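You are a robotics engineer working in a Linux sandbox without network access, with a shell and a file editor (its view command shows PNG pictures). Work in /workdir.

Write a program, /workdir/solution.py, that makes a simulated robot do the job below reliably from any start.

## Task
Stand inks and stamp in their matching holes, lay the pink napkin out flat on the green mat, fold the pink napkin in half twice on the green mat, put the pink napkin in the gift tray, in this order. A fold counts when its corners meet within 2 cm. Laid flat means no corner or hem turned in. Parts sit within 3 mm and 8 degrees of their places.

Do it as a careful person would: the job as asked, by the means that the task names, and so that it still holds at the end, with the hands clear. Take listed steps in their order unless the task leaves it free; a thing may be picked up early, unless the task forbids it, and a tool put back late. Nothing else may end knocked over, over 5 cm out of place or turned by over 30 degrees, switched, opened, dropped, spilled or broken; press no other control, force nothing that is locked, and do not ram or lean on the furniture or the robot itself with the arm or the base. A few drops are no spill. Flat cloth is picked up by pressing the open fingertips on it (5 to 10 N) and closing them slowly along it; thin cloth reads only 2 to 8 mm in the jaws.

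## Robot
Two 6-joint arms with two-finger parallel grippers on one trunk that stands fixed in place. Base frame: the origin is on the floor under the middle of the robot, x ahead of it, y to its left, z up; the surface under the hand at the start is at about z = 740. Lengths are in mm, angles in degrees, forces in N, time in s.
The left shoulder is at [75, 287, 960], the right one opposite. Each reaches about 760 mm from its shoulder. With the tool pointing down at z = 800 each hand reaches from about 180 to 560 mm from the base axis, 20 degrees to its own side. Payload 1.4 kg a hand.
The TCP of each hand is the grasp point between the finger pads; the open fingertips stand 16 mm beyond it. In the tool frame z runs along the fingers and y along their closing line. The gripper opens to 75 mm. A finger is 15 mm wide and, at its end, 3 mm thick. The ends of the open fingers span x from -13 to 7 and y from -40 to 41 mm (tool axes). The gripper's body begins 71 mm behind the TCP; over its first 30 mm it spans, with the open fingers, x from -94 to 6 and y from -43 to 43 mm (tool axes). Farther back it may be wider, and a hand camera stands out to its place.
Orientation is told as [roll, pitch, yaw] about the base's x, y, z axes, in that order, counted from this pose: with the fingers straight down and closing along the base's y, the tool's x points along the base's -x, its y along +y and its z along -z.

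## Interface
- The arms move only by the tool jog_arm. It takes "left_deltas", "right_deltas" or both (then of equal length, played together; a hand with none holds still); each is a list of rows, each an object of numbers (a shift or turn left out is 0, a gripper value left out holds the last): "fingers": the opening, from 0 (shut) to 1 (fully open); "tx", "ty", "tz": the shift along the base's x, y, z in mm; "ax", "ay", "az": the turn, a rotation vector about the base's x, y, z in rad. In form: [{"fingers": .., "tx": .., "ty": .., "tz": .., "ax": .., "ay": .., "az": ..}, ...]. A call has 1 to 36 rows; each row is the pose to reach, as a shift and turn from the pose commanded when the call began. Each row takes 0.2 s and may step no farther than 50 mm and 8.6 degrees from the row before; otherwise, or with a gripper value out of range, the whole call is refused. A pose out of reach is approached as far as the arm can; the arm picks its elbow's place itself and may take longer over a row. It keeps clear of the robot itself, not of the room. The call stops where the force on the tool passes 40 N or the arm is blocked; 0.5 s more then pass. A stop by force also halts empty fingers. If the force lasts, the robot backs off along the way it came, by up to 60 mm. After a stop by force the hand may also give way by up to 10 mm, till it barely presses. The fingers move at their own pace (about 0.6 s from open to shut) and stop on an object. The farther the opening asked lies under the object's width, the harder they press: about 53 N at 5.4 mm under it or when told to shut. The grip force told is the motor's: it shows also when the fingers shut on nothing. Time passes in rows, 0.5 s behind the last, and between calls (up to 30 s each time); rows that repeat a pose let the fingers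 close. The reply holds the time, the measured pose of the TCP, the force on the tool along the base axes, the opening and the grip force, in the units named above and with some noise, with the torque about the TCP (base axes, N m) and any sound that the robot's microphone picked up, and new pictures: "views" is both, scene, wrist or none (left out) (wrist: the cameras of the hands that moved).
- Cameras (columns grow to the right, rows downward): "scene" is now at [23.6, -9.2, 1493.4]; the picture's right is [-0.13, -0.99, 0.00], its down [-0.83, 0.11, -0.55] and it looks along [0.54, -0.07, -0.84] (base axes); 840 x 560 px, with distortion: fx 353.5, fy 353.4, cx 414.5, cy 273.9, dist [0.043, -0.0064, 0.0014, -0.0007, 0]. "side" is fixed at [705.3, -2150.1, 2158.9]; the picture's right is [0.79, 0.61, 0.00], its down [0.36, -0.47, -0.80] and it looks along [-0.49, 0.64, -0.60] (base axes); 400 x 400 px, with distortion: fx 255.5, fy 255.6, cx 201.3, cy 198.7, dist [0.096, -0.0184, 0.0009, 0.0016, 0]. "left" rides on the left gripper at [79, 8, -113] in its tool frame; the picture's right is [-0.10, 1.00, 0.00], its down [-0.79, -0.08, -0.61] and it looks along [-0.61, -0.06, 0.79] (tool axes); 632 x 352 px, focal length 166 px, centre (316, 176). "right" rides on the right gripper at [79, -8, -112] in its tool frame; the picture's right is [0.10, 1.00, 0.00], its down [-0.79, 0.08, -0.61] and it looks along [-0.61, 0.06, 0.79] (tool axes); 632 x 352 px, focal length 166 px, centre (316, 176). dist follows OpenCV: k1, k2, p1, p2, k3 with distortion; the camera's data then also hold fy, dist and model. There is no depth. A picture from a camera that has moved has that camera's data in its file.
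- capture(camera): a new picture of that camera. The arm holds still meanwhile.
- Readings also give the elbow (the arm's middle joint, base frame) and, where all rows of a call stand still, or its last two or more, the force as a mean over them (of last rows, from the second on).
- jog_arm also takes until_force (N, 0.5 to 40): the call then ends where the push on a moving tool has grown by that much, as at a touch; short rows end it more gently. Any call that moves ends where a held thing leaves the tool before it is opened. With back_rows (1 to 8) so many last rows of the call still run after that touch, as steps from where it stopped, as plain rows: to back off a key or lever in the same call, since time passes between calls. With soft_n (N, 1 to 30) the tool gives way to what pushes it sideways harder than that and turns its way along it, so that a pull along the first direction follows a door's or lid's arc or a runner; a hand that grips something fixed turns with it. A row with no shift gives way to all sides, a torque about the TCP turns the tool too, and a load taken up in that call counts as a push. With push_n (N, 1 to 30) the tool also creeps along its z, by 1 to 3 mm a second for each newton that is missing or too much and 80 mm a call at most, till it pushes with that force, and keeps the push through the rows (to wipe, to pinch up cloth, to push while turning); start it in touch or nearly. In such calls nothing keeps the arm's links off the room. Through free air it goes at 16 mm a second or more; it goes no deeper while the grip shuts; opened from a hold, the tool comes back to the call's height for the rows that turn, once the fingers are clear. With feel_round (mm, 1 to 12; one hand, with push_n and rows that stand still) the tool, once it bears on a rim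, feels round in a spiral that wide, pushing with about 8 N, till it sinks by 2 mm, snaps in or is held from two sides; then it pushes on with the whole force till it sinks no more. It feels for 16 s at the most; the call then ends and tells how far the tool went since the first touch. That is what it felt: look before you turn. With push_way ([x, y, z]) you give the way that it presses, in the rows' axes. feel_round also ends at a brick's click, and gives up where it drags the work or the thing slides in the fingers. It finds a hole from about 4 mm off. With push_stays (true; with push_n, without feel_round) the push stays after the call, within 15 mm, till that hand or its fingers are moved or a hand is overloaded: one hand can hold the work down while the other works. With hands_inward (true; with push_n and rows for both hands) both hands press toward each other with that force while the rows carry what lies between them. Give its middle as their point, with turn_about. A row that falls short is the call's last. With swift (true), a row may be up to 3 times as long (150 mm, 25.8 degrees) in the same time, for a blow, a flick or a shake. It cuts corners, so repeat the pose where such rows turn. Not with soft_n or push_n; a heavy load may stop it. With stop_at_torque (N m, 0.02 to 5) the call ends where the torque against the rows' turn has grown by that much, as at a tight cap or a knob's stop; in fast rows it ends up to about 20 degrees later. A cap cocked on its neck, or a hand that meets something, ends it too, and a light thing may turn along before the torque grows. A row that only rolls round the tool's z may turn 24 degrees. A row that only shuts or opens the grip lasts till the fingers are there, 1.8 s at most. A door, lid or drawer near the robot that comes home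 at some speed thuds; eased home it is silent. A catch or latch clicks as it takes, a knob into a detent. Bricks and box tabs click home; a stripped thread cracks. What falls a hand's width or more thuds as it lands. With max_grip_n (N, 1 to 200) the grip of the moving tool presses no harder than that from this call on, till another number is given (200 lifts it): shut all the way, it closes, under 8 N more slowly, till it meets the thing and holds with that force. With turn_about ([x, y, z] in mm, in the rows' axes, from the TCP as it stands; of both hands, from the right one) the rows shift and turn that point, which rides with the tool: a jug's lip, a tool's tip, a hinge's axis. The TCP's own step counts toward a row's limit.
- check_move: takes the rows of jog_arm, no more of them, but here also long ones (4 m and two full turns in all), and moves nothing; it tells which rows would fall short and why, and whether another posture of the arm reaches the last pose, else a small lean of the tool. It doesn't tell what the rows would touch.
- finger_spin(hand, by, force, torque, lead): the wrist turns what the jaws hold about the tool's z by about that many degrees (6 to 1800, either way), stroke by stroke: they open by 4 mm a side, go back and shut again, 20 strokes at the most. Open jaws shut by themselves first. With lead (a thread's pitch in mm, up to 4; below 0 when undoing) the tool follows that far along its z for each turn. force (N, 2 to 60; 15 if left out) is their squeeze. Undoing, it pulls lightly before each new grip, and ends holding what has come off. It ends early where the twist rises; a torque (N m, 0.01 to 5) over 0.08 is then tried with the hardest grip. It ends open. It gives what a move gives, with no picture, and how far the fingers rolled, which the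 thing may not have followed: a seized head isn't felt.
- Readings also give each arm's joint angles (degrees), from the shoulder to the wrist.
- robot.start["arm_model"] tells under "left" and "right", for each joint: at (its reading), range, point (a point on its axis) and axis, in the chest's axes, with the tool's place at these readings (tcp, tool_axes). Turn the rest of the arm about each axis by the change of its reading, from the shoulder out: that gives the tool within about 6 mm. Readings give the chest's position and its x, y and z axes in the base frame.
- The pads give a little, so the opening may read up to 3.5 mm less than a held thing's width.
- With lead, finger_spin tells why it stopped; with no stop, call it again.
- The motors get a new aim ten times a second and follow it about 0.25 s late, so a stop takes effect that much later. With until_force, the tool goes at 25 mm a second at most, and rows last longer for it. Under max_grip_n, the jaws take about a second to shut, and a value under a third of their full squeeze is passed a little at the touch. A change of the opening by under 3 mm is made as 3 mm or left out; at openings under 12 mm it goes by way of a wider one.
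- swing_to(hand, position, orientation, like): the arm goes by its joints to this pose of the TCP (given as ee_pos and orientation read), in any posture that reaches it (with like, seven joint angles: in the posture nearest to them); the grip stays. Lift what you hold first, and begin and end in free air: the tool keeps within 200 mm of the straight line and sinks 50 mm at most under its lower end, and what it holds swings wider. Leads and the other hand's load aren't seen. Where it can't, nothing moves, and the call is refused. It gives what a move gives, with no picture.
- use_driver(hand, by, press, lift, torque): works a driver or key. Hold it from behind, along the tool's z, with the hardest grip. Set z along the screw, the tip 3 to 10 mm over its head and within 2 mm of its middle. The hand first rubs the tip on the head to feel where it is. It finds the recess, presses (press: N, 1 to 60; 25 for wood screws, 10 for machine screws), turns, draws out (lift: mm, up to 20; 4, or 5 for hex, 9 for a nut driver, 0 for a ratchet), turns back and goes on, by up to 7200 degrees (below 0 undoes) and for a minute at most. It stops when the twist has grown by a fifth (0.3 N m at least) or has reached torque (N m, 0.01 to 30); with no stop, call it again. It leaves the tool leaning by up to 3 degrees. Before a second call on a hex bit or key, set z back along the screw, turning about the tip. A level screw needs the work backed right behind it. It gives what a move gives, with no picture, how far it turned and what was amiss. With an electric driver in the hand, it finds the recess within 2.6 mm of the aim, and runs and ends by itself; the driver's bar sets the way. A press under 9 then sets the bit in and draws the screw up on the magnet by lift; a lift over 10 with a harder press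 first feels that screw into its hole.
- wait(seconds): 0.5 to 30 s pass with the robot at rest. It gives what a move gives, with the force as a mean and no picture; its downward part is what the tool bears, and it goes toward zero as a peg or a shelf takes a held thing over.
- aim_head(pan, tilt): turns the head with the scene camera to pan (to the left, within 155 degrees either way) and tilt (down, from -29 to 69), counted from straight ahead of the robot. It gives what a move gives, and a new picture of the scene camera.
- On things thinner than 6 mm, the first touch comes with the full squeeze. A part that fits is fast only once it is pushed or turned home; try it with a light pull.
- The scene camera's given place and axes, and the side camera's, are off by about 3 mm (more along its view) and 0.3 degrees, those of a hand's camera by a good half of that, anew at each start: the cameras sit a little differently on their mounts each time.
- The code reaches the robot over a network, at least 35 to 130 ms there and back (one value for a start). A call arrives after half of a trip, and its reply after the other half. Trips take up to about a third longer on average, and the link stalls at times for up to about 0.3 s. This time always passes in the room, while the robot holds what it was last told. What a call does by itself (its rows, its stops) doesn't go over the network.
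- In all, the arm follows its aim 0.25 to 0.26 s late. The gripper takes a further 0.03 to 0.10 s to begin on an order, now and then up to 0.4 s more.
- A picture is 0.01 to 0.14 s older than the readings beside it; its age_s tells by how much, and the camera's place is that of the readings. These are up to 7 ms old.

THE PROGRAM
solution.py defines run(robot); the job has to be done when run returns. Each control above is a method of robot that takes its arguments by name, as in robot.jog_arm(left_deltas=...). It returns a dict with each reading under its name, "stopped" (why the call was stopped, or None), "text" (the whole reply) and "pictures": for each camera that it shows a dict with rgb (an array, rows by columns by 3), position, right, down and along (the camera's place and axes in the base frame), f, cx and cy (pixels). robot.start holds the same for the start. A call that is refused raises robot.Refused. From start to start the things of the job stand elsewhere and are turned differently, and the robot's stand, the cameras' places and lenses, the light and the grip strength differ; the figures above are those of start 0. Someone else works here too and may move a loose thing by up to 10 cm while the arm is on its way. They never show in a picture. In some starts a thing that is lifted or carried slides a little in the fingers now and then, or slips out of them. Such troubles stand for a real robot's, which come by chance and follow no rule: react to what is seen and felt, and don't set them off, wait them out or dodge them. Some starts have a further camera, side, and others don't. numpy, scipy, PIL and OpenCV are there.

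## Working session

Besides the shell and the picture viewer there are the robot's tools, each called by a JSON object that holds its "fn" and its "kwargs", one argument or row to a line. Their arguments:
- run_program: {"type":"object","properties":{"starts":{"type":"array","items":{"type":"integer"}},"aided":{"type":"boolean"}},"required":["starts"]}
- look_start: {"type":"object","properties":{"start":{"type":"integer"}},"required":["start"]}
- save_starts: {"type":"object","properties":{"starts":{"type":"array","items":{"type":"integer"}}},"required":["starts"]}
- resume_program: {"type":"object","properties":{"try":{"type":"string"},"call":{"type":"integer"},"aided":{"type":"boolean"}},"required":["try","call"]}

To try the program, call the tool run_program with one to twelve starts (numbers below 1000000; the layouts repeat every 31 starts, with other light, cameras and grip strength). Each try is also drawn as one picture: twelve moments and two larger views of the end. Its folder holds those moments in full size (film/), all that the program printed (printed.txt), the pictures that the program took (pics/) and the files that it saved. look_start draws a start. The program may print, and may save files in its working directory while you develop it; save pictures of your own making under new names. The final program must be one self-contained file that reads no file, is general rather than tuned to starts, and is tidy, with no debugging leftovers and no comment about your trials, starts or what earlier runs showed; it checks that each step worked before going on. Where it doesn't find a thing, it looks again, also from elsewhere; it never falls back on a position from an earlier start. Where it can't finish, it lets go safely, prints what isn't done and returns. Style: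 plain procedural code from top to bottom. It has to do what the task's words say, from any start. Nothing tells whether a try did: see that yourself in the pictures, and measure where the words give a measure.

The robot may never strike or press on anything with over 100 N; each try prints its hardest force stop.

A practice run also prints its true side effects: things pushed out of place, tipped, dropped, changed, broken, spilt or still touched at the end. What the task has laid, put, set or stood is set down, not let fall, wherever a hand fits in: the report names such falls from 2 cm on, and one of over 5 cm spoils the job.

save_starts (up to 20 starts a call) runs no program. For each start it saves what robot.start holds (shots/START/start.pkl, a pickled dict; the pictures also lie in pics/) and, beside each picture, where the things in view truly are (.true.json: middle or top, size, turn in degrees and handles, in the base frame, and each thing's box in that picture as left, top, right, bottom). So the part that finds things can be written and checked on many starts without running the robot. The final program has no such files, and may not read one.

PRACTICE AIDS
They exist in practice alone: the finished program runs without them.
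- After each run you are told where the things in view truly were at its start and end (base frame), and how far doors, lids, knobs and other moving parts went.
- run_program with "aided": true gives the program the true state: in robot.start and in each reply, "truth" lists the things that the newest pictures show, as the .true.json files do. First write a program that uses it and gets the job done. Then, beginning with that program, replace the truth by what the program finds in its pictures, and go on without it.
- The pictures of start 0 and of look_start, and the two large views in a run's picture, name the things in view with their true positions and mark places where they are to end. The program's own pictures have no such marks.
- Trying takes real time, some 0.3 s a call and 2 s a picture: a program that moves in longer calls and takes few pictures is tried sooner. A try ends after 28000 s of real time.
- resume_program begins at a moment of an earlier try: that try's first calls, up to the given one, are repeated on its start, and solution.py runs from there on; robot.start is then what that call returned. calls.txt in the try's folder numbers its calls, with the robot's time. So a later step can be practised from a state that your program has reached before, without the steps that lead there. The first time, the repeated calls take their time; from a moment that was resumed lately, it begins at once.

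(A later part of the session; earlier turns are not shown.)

```bash
cd /workdir/runs; for d in 095_start*; do echo "== $d"; grep -E "VARIANT|JUDGE|NUDGE|RESULT" $d/printed.txt | cut -c1-260; done
```

```text
== 095_start62
[324 484s r398] RESULT None [ 69  98 171 206 256  91] area 0.252 rough inf depth [  2.  -0.  -5. -13.] z [ 2. -1. -1. 14.]
[348 538s r544] RESULT open [ 55  86 107 220 193 118] area 0.293 rough inf depth [42. 46. -4. 15.] z [27.  2.  1.  6.]
[389 627s r775] RESULT open [185 203 115 308 282 297] area 0.588 rough inf depth [25. 13. -3. -3.] z [1. 2. 2. 1.]
[414 678s r861] RESULT hang [302 310 307 308 434 432] area 0.989 rough 7.6 depth [-0.  1. -1. -3.] z [8. 8. 2. 1.]
[426 701s r888] RESULT ironF [313 314 304 304 442 431] area 0.995 rough 4.7 depth [-2.  1. -1. -4.] z [5. 9. 2. 1.]
[438 725s r918] RESULT pull [314 314 312 307 443 439] area 1.015 rough 6.6 depth [-0.  2. -2. -4.] z [5. 9. 2. 1.]
[450 745s r942] RESULT ironN [316 314 314 309 445 440] area 1.017 rough 6.9 depth [ 0.  2. -3. -4.] z [5. 9. 2. 1.]
[473 789s r999] RESULT combN [315 310 315 311 446 438] area 1.011 rough 8.7 depth [-1.  1. -3. -2.] z [6. 9. 2. 1.]
[485 812s r1027] RESULT stretch [316 309 315 311 446 438] area 1.011 rough 9.7 depth [-1.  2. -3. -3.] z [6. 9. 2. 1.]
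[497 835s r1056] RESULT stretch [316 310 313 311 446 437] area 1.010 rough 8.4 depth [-1.  2. -3. -3.] z [6. 9. 2. 1.]
[520 881s r1135] RESULT spread [311 310 311 311 440 438] area 1.001 rough 6.4 depth [ 2.  1. -1. -4.] z [10.  9.  2.  1.]
[532 904s r1164] RESULT ironF [312 311 309 311 441 437] area 0.999 rough 5.7 depth [ 1.  1. -1. -4.] z [8. 9. 2. 1.]
[544 928s r1190] RESULT pull [313 311 311 308 441 437] area 1.000 rough 6.5 depth [-0.  1. -2. -4.] z [9. 9. 2. 1.]
[556 948s r1217] RESULT ironN [314 311 313 311 444 439] area 1.004 rough 6.8 depth [ 0.  1. -2. -3.] z [9. 9. 3. 1.]
[580 994s r1277] RESULT combN [314 311 313 311 443 439] area 1.009 rough 7.8 depth [ 1.  2. -2. -4.] z [9. 9. 2. 1.]
[603 1051s r1372] JUDGE fold1 [314 315  11   8 318 312] rect [158 319] area 220 sides [318 151 317 155] [[149, 132, 132, 148], [-158, 156, 160, -156]] [10 12  1  2]
[603 1051s r1372] VARIANT 2
[637 1114s r1542] JUDGE fold2 [19  8 20  7 14 19] rect [160 164] area 159 sides [162 158 158 158] [[130, 127, 138, 136], [-77, -68, -65, -73]] [ 1 18  1  1]
[648 1132s r1570] NUDGE 0 on d 13 op 22 by 8 F 3 est 11>11 true 20>17 [[5, -4, 2, 6], [-3, 1, 11, 4], [1, 18, 1, 1]] [[5, -1, 4, 5], [-5, -2, 10, 3], [1, 13, 1, 1]]
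[648 1132s r1570] JUDGE evened [13  6 17  7 14 14] rect [159 163] area 159 sides [160 156 159 159] [[129, 127, 138, 135], [-78, -72, -67, -73]] [ 1 13  1  1]
[683 1192s r1668] JUDGE tray [21 10 17  6 16 19] rect [161 174] area 161 sides [162 169 154 161] [[102, 87, 96, 100], [-9, -2, 7, -3]] [ 6 20  8  6]
[702 1220s r1701] JUDGE home [20 10 17  6 16 19] rect [161 174] area 161 sides [170 155 161 161] [[88, 77, 87, 90], [81, 90, 97, 87]] [ 6 20  8  6]
== 095_start63
[325 463s r364] RESULT None [ 83  91 163 234 250 116] area 0.275 rough inf depth [13. 16. -3. -2.] z [ 2. -1. -1.  1.]
[363 532s r525] RESULT open [153 171 185 146 262  50] area 0.276 rough inf depth [-2. -3. -5. 31.] z [ 6.  1.  6. 10.]
[422 645s r823] RESULT open [220  48 311 269 314 178] area 0.421 rough inf depth [-5. -2. -2. -2.] z [4. 3. 2. 1.]
[482 756s r1082] RESULT open [177 200  79 243 121 307] area 0.490 rough inf depth [-3. -4. -3. -4.] z [2. 1. 7. 3.]
[512 811s r1205] RESULT hang [250 301 148 208 153 257] area 0.456 rough inf depth [-2. -0. 36. -2.] z [5. 9. 1. 1.]
[539 867s r1329] RESULT hang [238 305 118 287 291 379] area 0.713 rough inf depth [ 5. -3. 41.  3.] z [16.  1.  6. 10.]
[578 944s r1474] RESULT hang [308 300 292 308 435 420] area 0.962 rough 16.6 depth [-2. -1. -1. -1.] z [ 1. -1.  1. 11.]
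[590 965s r1499] RESULT ironF [308 299 300 312 439 423] area 0.979 rough 16.9 depth [-2. -1. -2.  1.] z [ 1. -1.  1. 13.]
[602 988s r1525] RESULT pull [309 299 308 312 437 430] area 1.001 rough 5.8 depth [-2. -2. -1.  1.] z [ 1.  1.  1. 13.]
[614 1007s r1544] RESULT ironN [310 311 312 309 438 439] area 1.014 rough 5.4 depth [-2. -2. -0.  1.] z [ 1.  1.  1. 12.]
[637 1059s r1629] JUDGE fold1 [313 310   5  15 315 308] rect [159 322] area 224 sides [321 155 316 158] [[144, 135, 130, 142], [-161, 153, 154, -156]] [ 1  8  6 16]
[637 1059s r1629] VARIANT 1
[652 1104s r1717] JUDGE fold2 [287 279   3  15 288 278] rect [160 299] area 215 sides [294 156 298 156] [[-24, 168, 166, -20], [-133, 81, 84, -125]] [ 1  7  6 14]
[653 1104s r1718] RESULT fold2 [  8 287   3 279 288 278] area 0.479 rough inf depth [-3.  1.  3.  4.] z [ 1.  7.  6. 14.]
[677 1155s r1804] RESULT hang [316 312 306 311 441 438] area 1.007 rough 5.0 depth [-3. -2. -3. -2.] z [1. 1. 1. 4.]
[689 1174s r1822] RESULT ironN [314 313 316 309 442 442] area 1.021 rough 5.5 depth [-2. -2. -2. -2.] z [1. 1. 1. 3.]
[701 1194s r1839] RESULT pull [313 314 316 309 442 442] area 1.021 rough 6.0 depth [-3. -2. -2. -2.] z [1. 1. 1. 3.]
[713 1216s r1859] RESULT ironF [313 310 311 312 442 438] area 1.013 rough 3.9 depth [-2. -2. -2. -3.] z [1. 1. 1. 2.]
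[738 1269s r1934] JUDGE fold1 [315 312   2   5 314 313] rect [160 319] area 224 sides [318 158 318 157] [[143, 136, 134, 142], [-161, 155, 154, -159]] [1 6 6 6]
[738 1269s r1934] VARIANT 2
[774 1346s r2083] JUDGE fold2 [ 6  8  5  7  7 11] rect [157 159] area 155 sides [153 157 154 159] [[133, 133, 130, 126], [-74, -72, -76, -77]] [2 8 8 1]
[774 1346s r2083] JUDGE evened [ 6  8  5  7  7 11] rect [157 159] area 155 sides [153 157 154 159] [[133, 133, 130, 126], [-74, -72, -76, -77]] [2 8 8 1]
== 095_start64
[329 484s r368] RESULT None [119  81 183 240 259 137] area 0.317 rough inf depth [ 5.  8. -5. -3.] z [ 2. -1. -1. -1.]
[370 569s r568] RESULT open [265 310 238 238 393 346] area 0.942 rough 33.5 depth [-3. -4. 15. 37.] z [ 1. 14.  1.  9.]
[395 620s r665] RESULT spread [309 310 303 302 438 428] area 0.997 rough 8.9 depth [-3. -4. -5. -2.] z [ 1. 10.  1.  1.]
[407 643s r689] RESULT ironF [312 308 307 309 440 434] area 1.007 rough 6.6 depth [-2. -4. -5. -2.] z [ 1. 11.  1.  1.]
[419 667s r719] RESULT pull [312 307 307 309 439 433] area 1.007 rough 7.2 depth [-3. -4. -5. -2.] z [ 1. 11.  1.  1.]
[430 686s r742] RESULT ironN [313 310 309 309 442 435] area 1.009 rough 7.3 depth [-3. -4. -4. -2.] z [1. 9. 1. 1.]
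[454 730s r782] RESULT combF [313 314 313 305 445 434] area 1.014 rough 7.2 depth [-2. -4. -5. -2.] z [ 1. 10.  1.  1.]
[478 791s r886] JUDGE fold1 [313 307   2   8 315 305] rect [159 320] area 223 sides [316 157 317 157] [[137, 143, 142, 135], [158, -155, -157, 150]] [4 1 1 5]
[478 791s r886] VARIANT 1
[498 847s r1031] JUDGE fold2 [15  4  5 22 20  7] rect [158 168] area 159 sides [168 156 155 158] [[144, 130, 126, 123], [-68, -76, -76, -76]] [11  9  6  9]
[509 866s r1066] NUDGE 0 on d 13 op 27 by 12 F 10 est 15>11 true 22>19 [[5, -1, -4, -7], [5, -10, -13, -15], [11, 9, 6, 9]] [[6, 0, -2, -4], [0, -11, -14, -17], [9, 6, 4, 6]]
[509 866s r1066] JUDGE evened [12  3  4 19 17  7] rect [159 164] area 158 sides [161 155 159 159] [[142, 130, 127, 124], [-72, -78, -78, -80]] [9 6 4 6]
[543 924s r1170] JUDGE tray [10  5  4 16 14  7] rect [159 163] area 156 sides [159 156 158 157] [[88, 85, 84, 78], [-4, -14, -17, -17]] [14 12  9 12]
[561 956s r1213] JUDGE home [10  6  4 17 14  8] rect [156 161] area 154 sides [155 160 153 154] [[93, 101, 103, 102], [143, 137, 134, 128]] [14 12 10 12]
[609 1042s r1418] RESULT home [ 38 136  12  90 126  99] area 0.198 rough inf depth [-2.  0.  0.  6.] z [ 1. 10.  1.  0.]
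[651 1133s r1607] RESULT open [300 262 270 284 390 399] area 0.831 rough 52.6 depth [-3. -3. -2. -2.] z [5. 1. 4. 1.]
[696 1209s r1731] RESULT spread [286 286 287 292 426 387] area 0.957 rough 13.3 depth [-3. 11. -2.  8.] z [1. 1. 2. 1.]
[708 1232s r1757] RESULT ironF [283 291 293 295 431 389] area 0.984 rough 12.6 depth [-2. 10. -2.  8.] z [1. 1. 3. 1.]
[720 1255s r1780] RESULT pull [279 293 294 297 433 387] area 0.986 rough 12.2 depth [-2. 10. -1.  8.] z [2. 1. 5. 1.]
[732 1276s r1801] RESULT ironN [295 302 295 300 435 407] area 1.005 rough 10.8 depth [-3.  4. -1.  6.] z [3. 0. 5. 1.]
[756 1320s r1841] RESULT combN [287 296 296 299 436 396] area 1.001 rough 11.4 depth [-3.  9. -1.  8.] z [3. 1. 5. 1.]
[780 1363s r1883] RESULT combF [298 303 289 300 439 402] area 1.011 rough 10.1 depth [-3.  9. -2.  7.] z [3. 1. 5. 1.]
[807 1425s r1969] RESULT spread [293 294 267 282 416 387] area 0.951 rough 18.3 depth [-3.  8.  4.  9.] z [4. 1. 1. 1.]
[819 1445s r1987] RESULT ironN [298 297 267 287 419 393] area 0.965 rough 18.2 depth [-3.  8.  4.  8.] z [4. 1. 1. 1.]
[831 1465s r2011] RESULT pull [302 301 282 296 439 395] area 1.004 rough 10.8 depth [-3.  9. -2.  8.] z [3. 1. 1. 1.]
[843 1488s r2030] RESULT ironF [295 296 292 299 440 395] area 1.000 rough 10.8 depth [-3.  8. -3.  8.] z [3. 1. 1. 1.]
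[867 1532s r2075] RESULT combF [302 304 287 302 442 401] area 1.016 rough 9.8 depth [-4.  9. -2.  8.] z [3. 1. 1. 1.]
== 095_start66
[326 479s r383] RESULT None [149  84 153 173 216 166] area 0.283 rough inf depth [ 5. 11. 22. -4.] z [ 1. -1. -1. -1.]
[374 577s r623] RESULT open [198 210 304 234 116 374] area 0.470 rough inf depth [53. -2. -4.  6.] z [ 1.  4.  3. 20.]
[402 630s r729] RESULT hang [300 304 309 303 436 424] area 0.960 rough 12.5 depth [-4. -2. -3. -3.] z [1. 4. 2. 6.]
[414 652s r758] RESULT ironF [313 309 307 301 441 429] area 0.978 rough 11.5 depth [-4. -1. -3. -2.] z [1. 4. 3. 6.]
[426 676s r789] RESULT pull [313 311 303 307 441 431] area 0.984 rough 5.2 depth [-4. -1. -4. -2.] z [1. 4. 3. 7.]
[438 696s r807] RESULT ironN [312 314 307 309 443 435] area 0.990 rough 6.4 depth [-4. -3. -2. -2.] z [1. 4. 3. 7.]
[461 740s r853] RESULT combF [309 314 315 315 444 441] area 1.006 rough 4.5 depth [-4. -3. -2. -2.] z [1. 3. 4. 7.]
[486 798s r965] JUDGE fold1 [  1   9 316 313 316 312] rect [158 319] area 221 sides [319 152 314 157] [[135, 134, 141, 143], [156, 155, -161, -157]] [ 1  1  1 10]
[486 798s r966] VARIANT 2
[518 864s r1125] JUDGE fold2 [ 3 18 17  5 21  3] rect [164 167] area 161 sides [167 165 159 157] [[134, 136, 148, 134], [-70, -67, -54, -65]] [1 1 3 1]
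[529 883s r1149] NUDGE 0 edge d 4 op 69 by 35 F 2 est 26>21 true 21>19 [[5, 5, 6, 2], [-11, -8, 10, -7], [1, 1, 3, 1]] [[3, 4, 6, 1], [-13, -11, 7, -9], [2, 2, 4, 1]]
[540 903s r1180] NUDGE 1 on d 13 op 32 by 12 F 3 est 21>21 true 19>21 [[3, 4, 5, 1], [-10, -8, 10, -6], [2, 2, 4, 1]] [[5, 5, 7, 2], [-14, -10, 7, -8], [6, 3, 2, 1]]
[557 930s r1234] NUDGE 2 on d 13 op 32 by 17 F 3 est 21>19 true 21>19 [[3, 4, 5, 1], [-11, -8, 9, -5], [6, 3, 2, 1]] [[6, 7, 7, 3], [-19, -17, 0, -3], [8, 7, 5, 1]]
[568 954s r1272] NUDGE 3 on d 20 op 44 by 11 F 6 est 19>21 true 19>19 [[5, 6, 5, 1], [-11, -8, 9, 5], [8, 7, 5, 1]] [[7, 7, 6, 3], [-15, -13, 4, 1], [6, 5, 7, 1]]
[579 972s r1294] NUDGE 4 edge d 4 op 63 by 28 F 2 est 21>15 true 19>17 [[6, 6, 5, 2], [-12, -9, 8, 5], [6, 5, 7, 1]] [[6, 6, 3, 2], [-12, -9, 5, 3], [7, 6, 10, 1]]
[579 972s r1294] JUDGE evened [ 2  9 15 16 17 14] rect [162 166] area 159 sides [153 167 162 158] [[125, 127, 135, 133], [-87, -85, -73, -73]] [ 7  6 10  1]
[612 1027s r1399] JUDGE tray [ 1  9 24 16 24 16] rect [165 169] area 160 sides [172 161 155 160] [[91, 92, 94, 90], [-41, -41, -17, -25]] [8 7 5 4]
[630 1053s r1457] JUDGE home [ 2  9 21 15 23 13] rect [164 166] area 159 sides [158 169 161 157] [[129, 129, 120, 121], [52, 54, 73, 64]] [7 5 6 4]
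== 095_start67
[328 471s r368] RESULT None [152  99 171 211 247 182] area 0.339 rough inf depth [ 4. -2. 10. -4.] z [ 1. -1. -1. -1.]
[377 564s r578] RESULT open [204 198 298 231 112 354] area 0.502 rough inf depth [45.  4. -4. 10.] z [ 1. 12.  1. 29.]
[405 618s r706] RESULT hang [238 302 306 278 406 385] area 0.843 rough 48.9 depth [-6.  5. -3. -5.] z [ 1. 10.  1.  9.]
[427 668s r793] RESULT spread [296 306 309 304 438 420] area 0.975 rough 8.6 depth [-5.  3. -3. -3.] z [ 1. 10.  1.  1.]
[439 688s r815] RESULT ironN [302 306 310 308 439 427] area 0.984 rough 6.1 depth [-5.  3. -4. -3.] z [ 1. 10.  1.  1.]
[450 707s r836] RESULT pull [305 299 311 314 442 426] area 0.989 rough 5.7 depth [-7.  4. -3. -4.] z [ 1. 10.  3.  3.]
[462 730s r863] RESULT ironF [306 306 307 309 444 423] area 0.989 rough 6.6 depth [-6.  4. -4. -2.] z [ 1. 10.  3.  1.]
[474 750s r883] RESULT stretch [308 306 307 311 444 426] area 0.992 rough 6.1 depth [-6.  4. -4. -2.] z [ 1. 10.  3.  3.]
[486 771s r902] RESULT stretch [309 306 307 312 444 428] area 0.995 rough 5.1 depth [-5.  4. -4. -3.] z [ 1. 10.  3.  4.]
[509 825s r1006] JUDGE fold1 [307 317  31  13 331 293] rect [164 329] area 223 sides [334 154 315 154] [[141, 137, 118, 138], [-163, 144, 168, -149]] [ 0 10  1  0]
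[510 825s r1007] RESULT fold1 [ 13 306  30 317 331 293] area 0.515 rough inf depth [-4.  2. -5.  3.] z [ 0. 10.  1.  0.]
[538 881s r1115] RESULT hang [285 287 304 311 428 410] area 0.947 rough 16.5 depth [-2.  5. -3. -3.] z [ 1. 10.  1.  1.]
[550 900s r1137] RESULT ironN [288 287 306 315 430 415] area 0.956 rough 14.4 depth [-1.  5. -3. -3.] z [ 1. 10.  1.  2.]
[562 920s r1166] RESULT pull [299 293 311 314 439 420] area 0.985 rough 8.8 depth [-3.  3. -3. -3.] z [ 1. 10.  1. 12.]
[574 942s r1194] RESULT ironF [303 301 308 311 440 424] area 0.994 rough 5.5 depth [-3.  4. -3. -3.] z [ 1. 10.  1.  6.]
[597 995s r1291] JUDGE fold1 [304 316  28  10 326 294] rect [159 327] area 222 sides [328 155 317 153] [[138, 129, 112, 140], [-155, 149, 170, -145]] [ 0 11  4  0]
[597 995s r1291] VARIANT 2
[618 1044s r1388] JUDGE fold2 [284 300  26   8 307 277] rect [162 311] area 217 sides [310 156 303 153] [[-43, 160, 169, -35], [-113, 86, 110, -111]] [-1 11  4  1]
[618 1044s r1388] VARIANT 1
[635 1094s r1493] JUDGE fold2 [267 286  28   8 293 259] rect [163 296] area 212 sides [293 155 293 155] [[-33, 155, 167, -25], [-109, 81, 106, -106]] [ 1 12  5  1]
[636 1094s r1494] RESULT fold2 [  8 267  27 286 293 259] area 0.465 rough inf depth [-3.  3. -4. -2.] z [ 1. 12.  5.  1.]
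[675 1170s r1664] RESULT hang [  6 294  41 314 310 298] area 0.496 rough inf depth [-3. 19. -2. -3.] z [ 1. 11.  5.  1.]
[704 1220s r1755] RESULT hang [289 294 298 309 444 396] area 0.966 rough 13.2 depth [-6.  3. -3. -4.] z [ 1. 14.  1.  1.]
[716 1239s r1774] RESULT ironN [302 294 300 316 445 411] area 0.981 rough 10.1 depth [-6.  2. -4. -3.] z [ 1. 14.  1.  6.]
[728 1259s r1794] RESULT pull [304 295 304 315 444 417] area 0.985 rough 7.5 depth [-5.  4. -2. -4.] z [ 1. 13.  1.  6.]
[740 1282s r1815] RESULT ironF [309 306 306 309 444 425] area 0.994 rough 4.9 depth [-4.  1. -2. -3.] z [ 1. 10.  1.  4.]
[752 1303s r1833] RESULT stretch [310 306 305 310 444 426] area 0.996 rough 4.9 depth [-5.  1. -2. -4.] z [ 1. 10.  1.  7.]
[764 1323s r1850] RESULT stretch [310 306 305 311 444 427] area 0.997 rough 5.0 depth [-5.  1. -2. -3.] z [ 1. 10.  1.  7.]
[787 1376s r1928] JUDGE fold1 [309 316  42  17 333 292] rect [158 330] area 221 sides [326 153 320 153] [[144, 133, 97, 141], [-161, 148, 170, -144]] [-1  9  5  0]
[788 1376s r1929] RESULT fold1 [ 17 309  41 316 333 292] area 0.508 rough inf depth [-4. -1. -3.  4.] z [-1.  9.  5.  0.]
[817 1430s r2025] RESULT hang [ 35 301 186 253 278 266] area 0.483 rough inf depth [-6.  0. 20.  0.] z [1. 5. 5. 2.]
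< truncated lines 126-192 >
...SULT ironF [309 312 309 302 443 427] area 0.993 rough 5.2 depth [-1. -4. -3. -3.] z [2. 1. 5. 1.]
[558 934s r1268] RESULT stretch [310 313 308 303 443 429] area 0.994 rough 5.4 depth [-2. -4. -3. -3.] z [2. 1. 5. 1.]
[570 956s r1296] RESULT stretch [309 314 310 302 442 430] area 0.996 rough 4.6 depth [-1. -3. -3. -3.] z [2. 1. 5. 1.]
[607 1043s r1460] JUDGE fold1 [ 18   2 313 307 308 311] rect [157 320] area 220 sides [315 152 319 155] [[145, 128, 149, 147], [153, 158, -155, -154]] [3 1 2 4]
[607 1043s r1460] VARIANT 1
[639 1119s r1630] JUDGE fold2 [37  5 11 25 27 12] rect [163 177] area 159 sides [168 184 148 151] [[117, 133, 133, 129], [-81, -48, -59, -58]] [3 4 4 1]
[650 1138s r1655] NUDGE 0 on d 13 op 47 by 22 F 10 est 35>27 true 37>31 [[7, -4, 3, 0], [-14, 22, 14, 11], [3, 4, 4, 1]] [[11, -1, 7, 4], [-15, 14, 7, 7], [1, 2, 2, 1]]
[663 1162s r1685] NUDGE 1 on d 8 op 28 by 22 F 6 est 27>13 true 31>27 [[8, -5, 4, 0], [-10, 19, 12, 12], [1, 2, 2, 1]] [[14, -1, 5, 2], [-12, 10, 4, 4], [1, 4, 7, 1]]
[679 1187s r1722] NUDGE 2 on d 10 op 18 by 9 F 3 est 13>14 true 27>27 [[7, -10, -3, -6], [-6, 15, 9, 10], [1, 4, 7, 1]] [[9, -5, -4, -5], [-19, 4, -2, 2], [1, 2, 1, 1]]
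[693 1210s r1752] NUDGE 3 on d 13 op 26 by 8 F 6 est 14>7 true 27>29 [[8, -8, -7, -8], [-7, 16, 9, 14], [1, 2, 1, 1]] [[9, -6, -5, -8], [-13, 13, 6, 10], [1, 2, 1, 1]]
[693 1210s r1752] JUDGE evened [29  4  6 28 23  3] rect [158 178] area 160 sides [160 181 150 159] [[109, 120, 116, 117], [-106, -78, -83, -79]] [1 2 1 1]
[694 1210s r1754] RESULT evened [28 29  6  4 23  3] area 0.265 rough inf depth [-4. -1.  2.  2.] z [1. 2. 1. 1.]
[739 1303s r1933] RESULT open [293 232 303 112 401 243] area 0.711 rough inf depth [-4. -4. -2. 76.] z [1. 7. 3. 1.]
[766 1358s r2020] RESULT hang [308 297 305 305 434 426] area 0.989 rough 10.0 depth [-2. -3. -1. -3.] z [1. 7. 4. 1.]
[778 1382s r2038] RESULT ironF [313 296 304 310 434 431] area 0.995 rough 8.1 depth [-3. -2. -1. -4.] z [1. 7. 4. 1.]
[790 1405s r2062] RESULT pull [313 303 301 313 434 434] area 1.009 rough 8.0 depth [-2. -3. -2. -3.] z [1. 7. 5. 1.]
[802 1425s r2081] RESULT ironN [310 303 313 313 436 439] area 1.018 rough 8.1 depth [-3. -2. -2. -3.] z [1. 6. 3. 1.]
== 095_start74
[304 454s r361] RESULT None [146  89 173 201 241 171] area 0.297 rough inf depth [ 1. -4. 13. -4.] z [ 2. -1. -1. -1.]
[350 557s r608] RESULT open [239 179 223 281 350 289] area 0.682 rough inf depth [-0. 23. -3. -5.] z [2. 1. 1. 1.]
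[380 609s r705] RESULT hang [291 285 293 292 432 388] area 0.980 rough 16.0 depth [-1.  6. -3. 10.] z [2. 9. 1. 1.]
[392 633s r733] RESULT ironF [294 289 288 292 434 387] area 0.995 rough 16.6 depth [-2.  6. -2. 16.] z [1. 9. 1. 1.]
[404 656s r759] RESULT pull [294 295 288 288 438 384] area 0.995 rough 14.7 depth [-3.  5. -3. 16.] z [1. 9. 1. 3.]
[415 676s r778] RESULT ironN [294 297 295 290 440 389] area 1.002 rough 12.8 depth [-3.  7. -3. 16.] z [1. 6. 1. 3.]
[439 721s r821] RESULT combF [294 298 299 298 442 398] area 1.009 rough 11.6 depth [-2.  7. -3. 11.] z [1. 7. 1. 1.]
[463 765s r866] RESULT combN [293 296 296 292 441 389] area 1.005 rough 13.1 depth [-2.  7. -4. 16.] z [1. 6. 1. 4.]
[490 818s r962] RESULT spread [296 291 297 301 439 398] area 1.004 rough 12.2 depth [-1.  9. -3. 10.] z [1. 5. 1. 1.]
[502 841s r990] RESULT ironF [296 296 296 298 441 396] area 1.012 rough 13.0 depth [-3.  8. -2. 12.] z [1. 5. 1. 1.]
[514 864s r1014] RESULT pull [296 299 295 294 442 393] area 1.011 rough 13.0 depth [-2.  9. -3. 14.] z [1. 5. 1. 4.]
[526 883s r1036] RESULT ironN [295 306 306 296 444 405] area 1.014 rough 13.2 depth [-2. -0. -3. 14.] z [ 1. 13.  1.  4.]
[550 927s r1089] RESULT combF [310 307 305 313 443 429] area 1.018 rough 7.4 depth [-2.  1. -3. -3.] z [ 1. 14.  1.  1.]
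[574 971s r1136] RESULT combN [300 306 301 295 443 406] area 1.013 rough 11.0 depth [-2.  1. -3. 12.] z [ 1. 15.  1.  1.]
[609 1037s r1260] RESULT flip [297 218 279 161 340 347] area 0.803 rough 61.5 depth [-6. 10. 21.  5.] z [11. 15.  2. 12.]
[636 1086s r1358] RESULT spread [303 298 298 294 434 409] area 0.989 rough 10.9 depth [-3.  4. -3.  3.] z [ 8.  1.  5. 16.]
[648 1109s r1382] RESULT ironF [301 293 299 299 439 403] area 0.999 rough 10.7 depth [-2.  9. -2.  4.] z [ 8.  1.  5. 16.]
[660 1132s r1406] RESULT pull [300 299 297 298 438 406] area 1.001 rough 11.0 depth [-3.  8. -2.  3.] z [ 8.  1.  4. 16.]
[672 1152s r1429] RESULT ironN [306 300 297 304 439 414] area 1.005 rough 8.1 depth [-3.  8. -2.  0.] z [ 8.  1.  4. 17.]
[696 1196s r1479] RESULT combN [305 299 299 306 439 415] area 1.006 rough 7.3 depth [-4.  9. -2. -1.] z [ 9.  1.  4. 15.]
[716 1244s r1566] JUDGE fold1 [ 14  12 299 316 313 302] rect [160 319] area 222 sides [316 152 317 158] [[127, 125, 144, 140], [157, 143, -156, -159]] [ 1  3 12  1]
[716 1244s r1566] VARIANT 1
[747 1306s r1693] JUDGE fold2 [16 20 15 19  7  7] rect [158 159] area 156 sides [157 158 152 158] [[129, 114, 124, 114], [-70, -66, -75, -59]] [4 9 1 9]
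[758 1325s r1716] NUDGE 0 on d 20 op 40 by 8 F 10 est 15>13 true 20>17 [[4, -9, 4, -14], [1, -7, -7, -2], [4, 9, 1, 9]] [[6, -9, 5, -11], [-2, -8, -6, -3], [1, 7, 1, 6]]
[769 1343s r1738] NUDGE 1 on d 20 op 38 by 9 F 6 est 13>15 true 17>21 [[4, -10, 4, -12], [1, -6, -3, -1], [1, 7, 1, 6]] [[7, -8, 4, -14], [1, -10, -3, -1], [2, 5, 1, 6]]
[780 1362s r1763] NUDGE 2 on d 13 op 26 by 15 F 10 est 15>17 true 21>23 [[5, -10, 2, -16], [4, -7, 0, 2], [2, 5, 1, 6]] [[9, -8, 3, -14], [0, -10, 0, 1], [5, 4, 1, 7]]
[791 1379s r1777] NUDGE 3 edge d 4 op 59 by 15 F 2 est 17>20 true 23>23 [[8, -9, 2, -15], [6, -4, 6, 7], [5, 4, 1, 7]] [[8, -8, 2, -15], [5, -5, 5, 4], [9, 5, 1, 9]]
[802 1397s r1804] NUDGE 4 on d 13 op 32 by 17 F 3 est 20>9 true 23>24 [[6, -9, 1, -17], [6, -4, 6, 5], [9, 5, 1, 9]] [[10, -10, 2, -14], [5, -1, 5, 7], [1, 7, 1, 4]]
[802 1397s r1804] JUDGE evened [22 16 15 24  8  9] rect [160 161] area 155 sides [144 160 160 159] [[131, 113, 126, 116], [-86, -75, -79, -66]] [1 7 1 4]
[836 1455s r1886] JUDGE tray [20 19 23 17  8  4] rect [153 166] area 153 sides [161 157 166 136] [[88, 68, 89, 71], [-38, -36, -44, -39]] [12 12  6 11]
[854 1483s r1916] JUDGE home [20 20 23 17  9  4] rect [163 166] area 158 sides [164 163 162 148] [[-161, -170, -167, -171], [103, 120, 98, 117]] [9 9 3 8]
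== 095_start75
[326 475s r403] RESULT None [104 106 129 182 228 116] area 0.295 rough inf depth [ 7. 39. 23. -2.] z [ 2. -1. -1. -1.]
[374 571s r637] RESULT open [263 253 172 251  83 353] area 0.464 rough inf depth [-5. -4.  9.  6.] z [ 5.  4.  1. 19.]
[404 631s r778] RESULT hang [297 233 240 312 399 358] area 0.841 rough 49.6 depth [-3. 21. -2. -1.] z [12.  7.  4.  2.]
[423 677s r852] RESULT spread [301 289 298 310 429 417] area 0.982 rough 18.7 depth [-3. -7. -1. -4.] z [12. 14.  4.  1.]
[435 697s r876] RESULT ironN [304 301 306 310 434 430] area 0.993 rough 12.4 depth [-4. -4. -1. -4.] z [11.  5.  4.  1.]
[447 718s r898] RESULT pull [308 311 310 307 437 436] area 1.006 rough 6.7 depth [-3. -3. -2. -4.] z [11. 11.  3.  1.]
[459 741s r924] RESULT ironF [310 310 308 311 436 439] area 1.009 rough 6.3 depth [-3. -3. -1. -3.] z [12. 12.  4.  1.]
[471 763s r948] RESULT stretch [311 310 306 311 436 439] area 1.007 rough 6.3 depth [-3. -3. -2. -4.] z [11. 12.  3.  1.]
[483 784s r972] RESULT stretch [311 310 299 309 434 435] area 0.995 rough 9.0 depth [-3. -3. -2. -4.] z [12. 12.  3.  1.]
[507 830s r1031] RESULT combF [310 310 313 307 437 439] area 1.013 rough 6.3 depth [-3. -3. -2. -3.] z [11. 10.  3.  1.]
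[532 891s r1161] JUDGE fold1 [315 310   4   2 311 314] rect [160 319] area 224 sides [318 156 317 160] [[139, 135, 136, 137], [-160, 156, 152, -159]] [1 1 3 2]
[532 891s r1161] VARIANT 2
[561 957s r1349] JUDGE fold2 [ 5 13 21  3 15  8] rect [162 165] area 157 sides [164 166 145 156] [[129, 133, 116, 126], [-76, -73, -85, -76]] [2 3 3 1]
[572 976s r1382] NUDGE 0 on d 13 op 32 by 22 F 10 est 21>19 true 21>20 [[4, 5, 2, 3], [5, 10, -10, 3], [2, 3, 3, 1]] [[7, 7, 5, 4], [3, 4, -16, 3], [4, 5, 5, 1]]
[586 997s r1400] NUDGE 1 edge d 4 op 61 by 17 F 2 est 19>19 true 20>19 [[3, 4, 2, 0], [8, 9, -11, 8], [4, 5, 5, 1]] [[4, 5, 3, 0], [8, 7, -11, 8], [5, 6, 5, 1]]
[597 1014s r1413] NUDGE 2 edge d 4 op 61 by 17 F 2 est 19>19 true 19>19 [[3, 4, 2, 0], [8, 8, -11, 8], [5, 6, 5, 1]] [[3, 4, 2, 0], [7, 6, -12, 7], [5, 7, 5, 1]]
[611 1038s r1449] NUDGE 3 on d 8 op 20 by 11 F 10 est 19>15 true 19>21 [[2, 3, 2, -1], [8, 7, -11, 8], [5, 7, 5, 1]] [[2, 6, 5, 0], [7, 3, -14, 7], [2, 2, 1, 1]]
[622 1055s r1473] NUDGE 4 on d 20 op 41 by 8 F 3 est 15>15 true 21>22 [[1, 5, 5, -1], [12, 9, -9, 12], [2, 2, 1, 1]] [[2, 8, 5, 0], [9, 1, -13, 9], [3, 3, 2, 1]]
[622 1055s r1473] JUDGE evened [ 9 22 14  3 22 11] rect [156 172] area 157 sides [149 171 153 159] [[125, 123, 110, 124], [-84, -93, -99, -82]] [3 3 2 1]
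[658 1120s r1594] JUDGE tray [ 5 13  8  2 13  5] rect [158 163] area 154 sides [146 162 156 154] [[94, 96, 92, 94], [-24, -29, -37, -25]] [ 7  7 10  5]
[678 1158s r1642] JUDGE home [ 6 13  8  1 13  6] rect [164 167] area 160 sides [165 160 153 166] [[-189, -194, -193, -188], [69, 74, 82, 70]] [4 5 8 3]
== 095_start76
[329 478s r381] RESULT None [ 64  86 166 207 236 102] area 0.239 rough inf depth [  6.   2.   3. -11.] z [ 1.  1. -1. 26.]
[351 525s r471] RESULT open [204  84 257 136 330 124] area 0.370 rough inf depth [-2. 10. -2. -2.] z [1. 1. 2. 1.]
[396 608s r691] RESULT open [220 100 292 265 384 133] area 0.577 rough inf depth [11. 64. -2. 20.] z [1. 2. 2. 1.]
[419 661s r817] RESULT hang [166 283 263 256 350 331] area 0.794 rough inf depth [-2. -3. 18. 28.] z [1. 1. 1. 3.]
[461 742s r982] RESULT hang [235 264 244 266 343 371] area 0.857 rough 44.8 depth [-0. -3. 16. 19.] z [8. 1. 3. 1.]
[481 787s r1079] RESULT spread [256 287 266 261 384 371] area 0.923 rough 24.0 depth [-1. -3. 16. 26.] z [6. 1. 1. 1.]
[493 809s r1106] RESULT ironF [256 290 263 259 384 370] area 0.930 rough 22.8 depth [-1. -3. 16. 26.] z [6. 1. 1. 1.]
[505 832s r1132] RESULT pull [250 303 260 259 389 368] area 0.933 rough 22.1 depth [-2. -3. 14. 27.] z [6. 1. 2. 1.]
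[517 852s r1156] RESULT ironN [257 304 260 261 391 373] area 0.953 rough 24.3 depth [-2. -3. 14. 29.] z [4. 1. 3. 3.]
[537 890s r1208] RESULT combN [257 311 313 282 441 376] area 0.989 rough 22.6 depth [-2. -3. -5. 28.] z [5. 1. 1. 1.]
[561 934s r1266] RESULT combF [274 313 309 283 444 385] area 1.004 rough 20.2 depth [-1. -4. -5. 25.] z [4. 1. 1. 1.]
[582 984s r1360] RESULT spread [269 295 270 270 418 361] area 0.970 rough 21.4 depth [-1.  9.  7. 24.] z [6. 1. 1. 1.]
[594 1004s r1383] RESULT ironN [270 296 270 269 419 360] area 0.972 rough 21.1 depth [-2.  9.  7. 26.] z [5. 1. 1. 1.]
[606 1024s r1408] RESULT pull [275 297 291 278 441 362] area 0.991 rough 20.9 depth [-1.  9. -3. 25.] z [5. 1. 1. 1.]
[618 1046s r1433] RESULT ironF [275 297 296 277 441 364] area 0.995 rough 20.8 depth [-2.  9. -3. 25.] z [5. 1. 1. 1.]
[642 1088s r1488] RESULT combN [268 299 299 283 442 367] area 1.002 rough 21.2 depth [-2.  8. -4. 26.] z [5. 1. 1. 1.]
[666 1131s r1539] RESULT combF [276 312 305 282 442 386] area 1.009 rough 20.9 depth [-2. -0. -2. 25.] z [5. 1. 1. 1.]
[688 1180s r1627] RESULT flip [271 234 312 212 397 331] area 0.863 rough 42.8 depth [-2.  6. -1. 27.] z [1. 2. 1. 4.]
[700 1203s r1654] RESULT ironF [285 233 312 215 398 346] area 0.866 rough 41.7 depth [-3.  6. -1. 21.] z [1. 2. 1. 5.]
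[712 1225s r1682] RESULT pull [286 233 306 214 393 347] area 0.867 rough 41.5 depth [-3.  6. -1. 19.] z [1. 2. 1. 4.]
[723 1244s r1705] RESULT ironN [286 234 309 217 396 348] area 0.869 rough 40.8 depth [-3.  5. -2. 19.] z [1. 2. 1. 4.]
[747 1286s r1752] RESULT combF [285 236 310 216 394 351] area 0.876 rough 38.7 depth [-3.  5. -0. 19.] z [1. 2. 1. 3.]
[774 1332s r1798] RESULT combN [286 233 305 213 389 350] area 0.867 rough 41.5 depth [-3.  5.  0. 19.] z [1. 2. 1. 3.]
[792 1374s r1869] RESULT spread [285 232 305 215 389 350] area 0.878 rough 38.2 depth [-2.  4.  7. 19.] z [1. 2. 2. 3.]
[804 1396s r1891] RESULT ironF [284 231 305 216 388 349] area 0.876 rough 38.7 depth [-2.  4.  6. 19.] z [1. 2. 2. 4.]
[816 1418s r1915] RESULT pull [285 231 300 215 385 349] area 0.880 rough 37.5 depth [-2.  4.  9. 20.] z [1. 2. 2. 3.]
[827 1437s r1932] RESULT ironN [284 235 311 235 404 353] area 0.895 rough 32.9 depth [-2.  3.  2. 20.] z [2. 2. 2. 3.]
[851 1479s r1972] RESULT combF [283 236 311 234 404 351] area 0.894 rough 33.1 depth [-2.  5.  3. 19.] z [2. 2. 2. 3.]
[875 1521s r2009] RESULT combN [285 231 305 232 403 345] area 0.890 rough 34.6 depth [-2.  7.  3. 20.] z [1. 2. 2. 2.]
[893 1563s r2071] RESULT flip [264 255 265 271 366 380] area 0.864 rough 42.3 depth [-1. -3.  1. 15.] z [7. 1. 1. 1.]
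[905 1583s r2097] RESULT ironN [279 255 265 276 378 382] area 0.887 rough 35.3 depth [-1. -4.  1. 15.] z [4. 1. 1. 1.]
== 095_start81
[330 490s r429] RESULT None [ 90  91 151 172 220 117] area 0.279 rough inf depth [ 5. -5. 21. -3.] z [ 1. -1. -1.  1.]
[359 546s r561] RESULT open [220   9 236  73 237 217] area 0.227 rough inf depth [-2. -0.  2.  2.] z [1. 1. 1. 1.]
[422 680s r902] RESULT open [171 214  89 140 150 227] area 0.552 rough inf depth [-7. 50. 96. -6.] z [ 3.  1.  1. 13.]
[474 786s r1172] RESULT open [305 259 239 293 415 354] area 0.890 rough 34.4 depth [-4. 14. -3. -2.] z [ 6. 23.  0.  1.]
[511 851s r1311] RESULT spread [281 308 303 300 431 411] area 0.933 rough 20.9 depth [-3. -4. -4. -1.] z [ 9.  1.  1. -1.]
[522 871s r1337] RESULT ironF [281 308 305 301 432 412] area 0.935 rough 20.4 depth [-3. -3. -5. -1.] z [ 9.  1.  1. -1.]
[534 894s r1363] RESULT pull [289 312 311 309 437 425] area 0.974 rough 12.2 depth [-4. -3. -3. -1.] z [8. 1. 3. 1.]
[548 914s r1390] RESULT ironN [300 313 311 305 440 428] area 0.978 rough 9.3 depth [-3. -3. -3. -3.] z [3. 1. 3. 1.]
[571 956s r1436] RESULT combF [311 314 307 310 443 435] area 1.000 rough 5.6 depth [-3. -2. -3. -2.] z [5. 1. 1. 1.]
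[600 1017s r1551] JUDGE fold1 [ 10  18 311 305 321 295] rect [159 325] area 222 sides [326 150 315 158] [[136, 138, 132, 138], [152, 142, -169, -153]] [1 3 4 9]
[600 1017s r1551] VARIANT 2
[634 1076s r1677] JUDGE fold2 [16  3  9 19 21  7] rect [159 167] area 159 sides [167 159 158 155] [[144, 129, 123, 125], [-72, -73, -78, -75]] [1 7 1 1]
[645 1094s r1703] NUDGE 0 on d 20 op 34 by 8 F 6 est 9>20 true 21>22 [[6, -4, -5, -5], [-2, -14, -21, -18], [1, 7, 1, 1]] [[5, -4, -5, -5], [-3, -16, -23, -18], [1, 6, 1, 1]]
[653 1108s r1720] NUDGE 1 on d 13 op 31 by 11 F 3 est 20>9 true 22>18 [[9, 0, -1, -1], [4, -9, -16, -11], [1, 6, 1, 1]] [[10, 3, -1, -1], [0, -11, -14, -11], [1, 5, 1, 1]]
[653 1108s r1720] JUDGE evened [13  2  6 16 18  5] rect [157 165] area 158 sides [161 155 160 157] [[141, 128, 123, 125], [-75, -78, -78, -76]] [1 5 1 1]
[685 1162s r1816] JUDGE tray [17  3  8 19 20  5] rect [167 171] area 163 sides [174 166 156 163] [[104, 94, 97, 95], [14, 0, -5, -3]] [ 5 10  5  6]
[705 1194s r1855] JUDGE home [16  3  8 19 20  5] rect [163 177] area 164 sides [166 155 177 165] [[-34, -43, -50, -47], [7, 20, 19, 21]] [4 8 3 4]
```

```bash
cd /workdir/runs; for d in 095_start70 095_start71 095_start73; do echo "== $d"; grep -E "VARIANT|JUDGE|NUDGE" $d/printed.txt | cut -c1-230; done; cd ../dev; cat t55.py; cat harness.py explib.py build.py
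```

```text
== 095_start70
[747 1342s r1739] JUDGE fold1 [ 28  10 296 316 315 298] rect [158 319] area 222 sides [317 154 319 156] [[136, 119, 142, 146], [156, 136, -160, -161]] [ 2 12 11  1]
[747 1342s r1740] VARIANT 1
[775 1408s r1893] JUDGE fold2 [30  2 35  9 10 33] rect [155 162] area 153 sides [156 162 145 153] [[133, 109, 130, 129], [-67, -52, -77, -75]] [ 4 15  1  1]
[775 1408s r1893] JUDGE evened [30  2 35  9 10 33] rect [155 162] area 153 sides [156 162 145 153] [[133, 109, 130, 129], [-67, -52, -77, -75]] [ 4 15  1  1]
[811 1476s r2008] JUDGE tray [26  4 44 17 20 40] rect [153 176] area 158 sides [155 178 148 162] [[79, 54, 95, 91], [8, 7, -3, -3]] [11 20  6  7]
[830 1510s r2051] JUDGE home [27  4 44 16 20 40] rect [161 174] area 160 sides [156 156 159 177] [[-105, -93, -124, -121], [116, 138, 109, 112]] [ 9 19  4  6]
== 095_start71
== 095_start73
[607 1043s r1460] JUDGE fold1 [ 18   2 313 307 308 311] rect [157 320] area 220 sides [315 152 319 155] [[145, 128, 149, 147], [153, 158, -155, -154]] [3 1 2 4]
[607 1043s r1460] VARIANT 1
[639 1119s r1630] JUDGE fold2 [37  5 11 25 27 12] rect [163 177] area 159 sides [168 184 148 151] [[117, 133, 133, 129], [-81, -48, -59, -58]] [3 4 4 1]
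[650 1138s r1655] NUDGE 0 on d 13 op 47 by 22 F 10 est 35>27 true 37>31 [[7, -4, 3, 0], [-14, 22, 14, 11], [3, 4, 4, 1]] [[11, -1, 7, 4], [-15, 14, 7, 7], [1, 2, 2, 1]]
[663 1162s r1685] NUDGE 1 on d 8 op 28 by 22 F 6 est 27>13 true 31>27 [[8, -5, 4, 0], [-10, 19, 12, 12], [1, 2, 2, 1]] [[14, -1, 5, 2], [-12, 10, 4, 4], [1, 4, 7, 1]]
[679 1187s r1722] NUDGE 2 on d 10 op 18 by 9 F 3 est 13>14 true 27>27 [[7, -10, -3, -6], [-6, 15, 9, 10], [1, 4, 7, 1]] [[9, -5, -4, -5], [-19, 4, -2, 2], [1, 2, 1, 1]]
[693 1210s r1752] NUDGE 3 on d 13 op 26 by 8 F 6 est 14>7 true 27>29 [[8, -8, -7, -8], [-7, 16, 9, 14], [1, 2, 1, 1]] [[9, -6, -5, -8], [-13, 13, 6, 10], [1, 2, 1, 1]]
[693 1210s r1752] JUDGE evened [29  4  6 28 23  3] rect [158 178] area 160 sides [160 181 150 159] [[109, 120, 116, 117], [-106, -78, -83, -79]] [1 2 1 1]
import glob,re,ast,numpy as np
def get(seg,key):
    for x in seg:
        m=re.search(key+r' (\[\[.*?\]\]) \[(.*?)\]',x)
        if m: return np.vstack([ast.literal_eval(m[1]),np.array(m[2].split(),float)])
for d in sorted(glob.glob('../runs/0[89]*_start*')):
    try: L=open(d+'/printed.txt').read().split('\n')
    except: continue
    last=None
    for i,l in enumerate(L):
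        if re.match(r'\[.*?\] fold \d',l): last=i
        m=re.search(r'JUDGE fold2 \[(.*?)\] rect \[(.*?)\].* (\[\[.*\]\]) \[(.*?)\]',l)
        if not m or last is None: continue
        seg=L[last:i];b,p=get(seg,'before'),get(seg,'pinched');g=np.array(m[1].split(),int).max()
        if p is None or g>55: continue
        e=np.vstack([ast.literal_eval(m[3]),np.array(m[4].split(),float)])
        o=[0,3,1,2] if 0 else None
        plus=[k for k in range(4) if b[0,k]>0];minus=[k for k in range(4) if b[0,k]<0]
        adj=lambda k:[j for j in minus if (j-k)%4 in (1,3)][0]
        plus.sort(key=lambda k:-(b[2,k]+b[2,adj(k)]));o=plus+[adj(k) for k in plus]
        I=lambda v:' '.join('%3d'%x for x in v)
        print(d[8:11],d[17:].ljust(2),'b',I(abs(b[0,o])),'| p',I(abs(p[0,o])),'| x',I(e[0,o]),'| y',I(e[1,o]),'| z',I(e[2,o]),'|',g,m[2])

# ---- development harness
import pickle, base64, zlib, time
np.set_printoptions(precision=1, suppress=True, linewidth=200)
DEV = {'calls': 0, 'truth': {}, 'n': 0, 'T0': time.time()}
class Wrap:
    def __init__(self, robot):
        self.r = robot; self.start = robot.start; self.Refused = robot.Refused; self.note(robot.start)
    def note(self, rep):
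        for t in rep.get('truth', []) or []:
            DEV['truth'][t['name'] + ('_top' if 'top' in t else '')] = t
        if 't' in rep: DEV['t'] = rep['t']
    def __getattr__(self, name):
        def call(**k):
            if time.time() - DEV['T0'] > DEV.get('limit', 3300): DEV['limit'] = 1e9; raise TimeoutError('dev limit')
            DEV['calls'] += 1
            rep = getattr(self.r, name)(**k); self.note(rep)
            odd = [l for l in rep['text'].split('\n') if not l.startswith(('t:', 'left_', 'right_', 'chest', 'head pan', 'left joints allow', 'right joints allow', 'taken', 'hardest', 'stops so far', 'stopped'))]
            if odd: print('NOTE', DEV['calls'], odd)
            return rep
        return call
def nap():
    t = DEV['truth'].get('pink napkin'); return np.array(t['own_corners']) if t else np.zeros((4, 3))
def say(*a):
    print('[%d %.0fs r%.0f]' % (DEV['calls'], DEV.get('t', 0), time.time() - DEV['T0']), *a)
def naplog(tag):
    t = DEV['truth'].get('pink napkin')
    if t: say(tag, 'open', t['lies_open'], 'top', t['top_z'], np.array(t['own_corners']).astype(int).tolist(), {k: v for k, v in t.items() if k not in ('name', 'centre', 'corners', 'top_z', 'own_corners', 'lies_open', 'box')} or '')
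def keep(S, pic, tag=''):
    DEV['n'] += 1
    pickle.dump((pic, dict(DEV['truth']), {s: hand(S, s) for s in SIDES}, {s: width(S, s) for s in SIDES}, S.get('mat')), open('p%03d_%s_%s.pkl' % (DEV['calls'], pic.get('side', 'head'), tag), 'wb'))
    return pic
def checkpoint(S, tag):
    d = {k: v for k, v in S.items() if k not in ('robot', 'reply')}
    pickle.dump((d, DEV['calls'], DEV['truth']), open('ck_%s.pkl' % tag, 'wb')); say('checkpoint', tag)
def restore(robot):
    d, DEV['calls'], DEV['truth'] = pickle.loads(zlib.decompress(base64.b64decode(RESUME)))
    robot = Wrap(robot)
    S = dict({'astray': set(), 'let go at': []}, **d, robot=robot, reply=robot.start)
    if 't' not in robot.start:
        S['reply'] = robot.wait(seconds=0.5)
    return S
RESUME = None
def leads(S): return {s: np.degrees(S['command'][s] - joints_read(S, s)).round(1).tolist() for s in SIDES}
NAMES = dict(blue='blue ink bottle', red='red ink bottle', yellow='yellow ink bottle', green='green ink bottle', brown='snowflake stamp')
def truth_error(S, colour, foot):
    T = DEV['truth']
    if NAMES[colour] not in T: return None
    return foot[:2] - T[NAMES[colour]]['centre'][:2] - S['mat'][:2] + T['green mat_top']['top'][:2], T[NAMES[colour]]['tilt']
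def truth_hole(colour):
    T = DEV['truth']
    if NAMES[colour] not in T: return None
    t, b = T['gift tray'], T[NAMES[colour]]
    return b['centre'][:2] - from_frame(np.r_[t['centre'][:2], np.radians(t['yaw'])], HOLES[colour], 0)[:2], b['foot_top_z'][0], b['tilt']
def corners(S): return nap()[:,:2]+S['mat'][:2]-DEV['truth'].get('green mat_top',{'top':S['mat']})['top'][:2]

import traceback
def flat_errors(S):
    C=nap()[:,:2];return np.array([np.linalg.norm(C[k]-C[k-1]) for k in range(4)]+[np.linalg.norm(C[0]-C[2]),np.linalg.norm(C[1]-C[3])]).astype(int)
def gaps():
    C=nap();return np.array([np.linalg.norm(C[a]-C[b]) for a,b in ((0,1),(2,3),(1,2),(3,0),(0,2),(1,3))]).astype(int)
def shown(S,tag):
    S['tag']=tag;line=look_at_napkin(S);C=four_corners(line)
    say('RESULT',tag,gaps(),np.linalg.norm(C-np.roll(C,1,0),axis=1).astype(int),np.array(cv2.minAreaRect(np.float32(line))[1]).astype(int),int(area(line)**.5),S.get('F'));return line
def judged(S,line):
    C=four_corners(line);fr=S.get('last',np.zeros(3))
    say('JUDGE',S['tag'],gaps(),'rect',np.array(sorted(cv2.minAreaRect(np.float32(line))[1])).astype(int),'area',int(area(line)**.5),'sides',np.linalg.norm(C-np.roll(C,1,0),axis=1).astype(int),to_frame(fr,corners(S)).T.round().astype(int).tolist(),(nap()[:,2]-742).astype(int))
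corners_true = corners
_stand_parts=stand_parts
def stand_parts(S):
    try: _stand_parts(S)
    except Trouble as t: say('PARTS FAILED',t); S['heap']=[]; withdraw(S)
def ask(S,paths):
    rows={}
    for side,poses in paths.items():
        p0,R0=forward(side,S['command'][side]);rows[side+'_deltas']=[]
        for pose in poses:
            p,R=forward(side,joints_for(S,side,*pose))
            rows[side+'_deltas'].append(dict(zip(('tx','ty','tz','ax','ay','az'),map(float,np.r_[p-p0,rotvec(R@R0.T)]))))
    DEV['calls']+=1
    return S['robot'].r.check_move(**rows)['text']
def revive(robot,call):
    S=restore(robot);DEV['calls']=call
    for side in SIDES: start_afresh(S,side)
    look_for_tray(S);return S
def state(S,tag):
    S['tag']=tag;line=look_at_napkin(S)
    say('STATE',tag,'area %.3f rough %.1f'%(area(line)/312**2,roughness(line)),'depth',depth_in(line,corners(S)).round(),'z',(nap()[:,2]-742).round());return line
def closeup(S,side,xy,yaw=None):
    travel(S,side,aloft(S,side,xy,MAT_Z+25,yaw),hold=1,fingers={side:60});keep(S,hand_picture(S,side),'close')
def closeups(S,line):
    try:
        C=corners(S);c=line.mean(0);spots=[C.mean(0)] if np.ptp(C,axis=0).max()<120 else [C[C[:,1].argmin()],C[C[:,1].argmax()]]
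        for xy in spots:
            side='right' if len(spots)==1 or xy[1]<c[1] else 'left'
            for lean in (0,28)[:3-len(spots)]:
                p=at(xy+8*unit(c-xy),MAT_Z+32);f=reaching(S,side,p,heading(c-xy),lean,5)
                if f and room(S,side,tips_at(p,tool(*f)),hand_points(75))>5:
                    travel(S,side,tips_at(p,tool(*f)),hold=2,fingers={side:75});keep(S,hand_picture(S,side),'close')
            withdraw(S,[side])
    except TimeoutError: raise
    except Exception: print(traceback.format_exc())
import sys,base64,zlib,pickle,glob
# build.py exp.py [checkpoint.pkl]
s=''.join(open(f).read() for f in sorted(glob.glob('/workdir/dev/p[0-9]_*.py')))
if sys.argv[1]=='final':
    s=''.join(l for l in s.splitlines(True) if '#DEV' not in l)
else:
    s+=open('/workdir/dev/harness.py').read()+open('/workdir/dev/explib.py').read()
    if len(sys.argv)>2:
        b=open(sys.argv[2],'rb').read()
        s+='RESUME = %r\n'%base64.b64encode(zlib.compress(b)).decode()
        print('resume at call',pickle.loads(b)[1])
    if sys.argv[1]!='dev': s+=open('/workdir/dev/'+sys.argv[1]).read()
compile(s,'solution.py','exec')
open('/workdir/solution.py','w').write(s)
```

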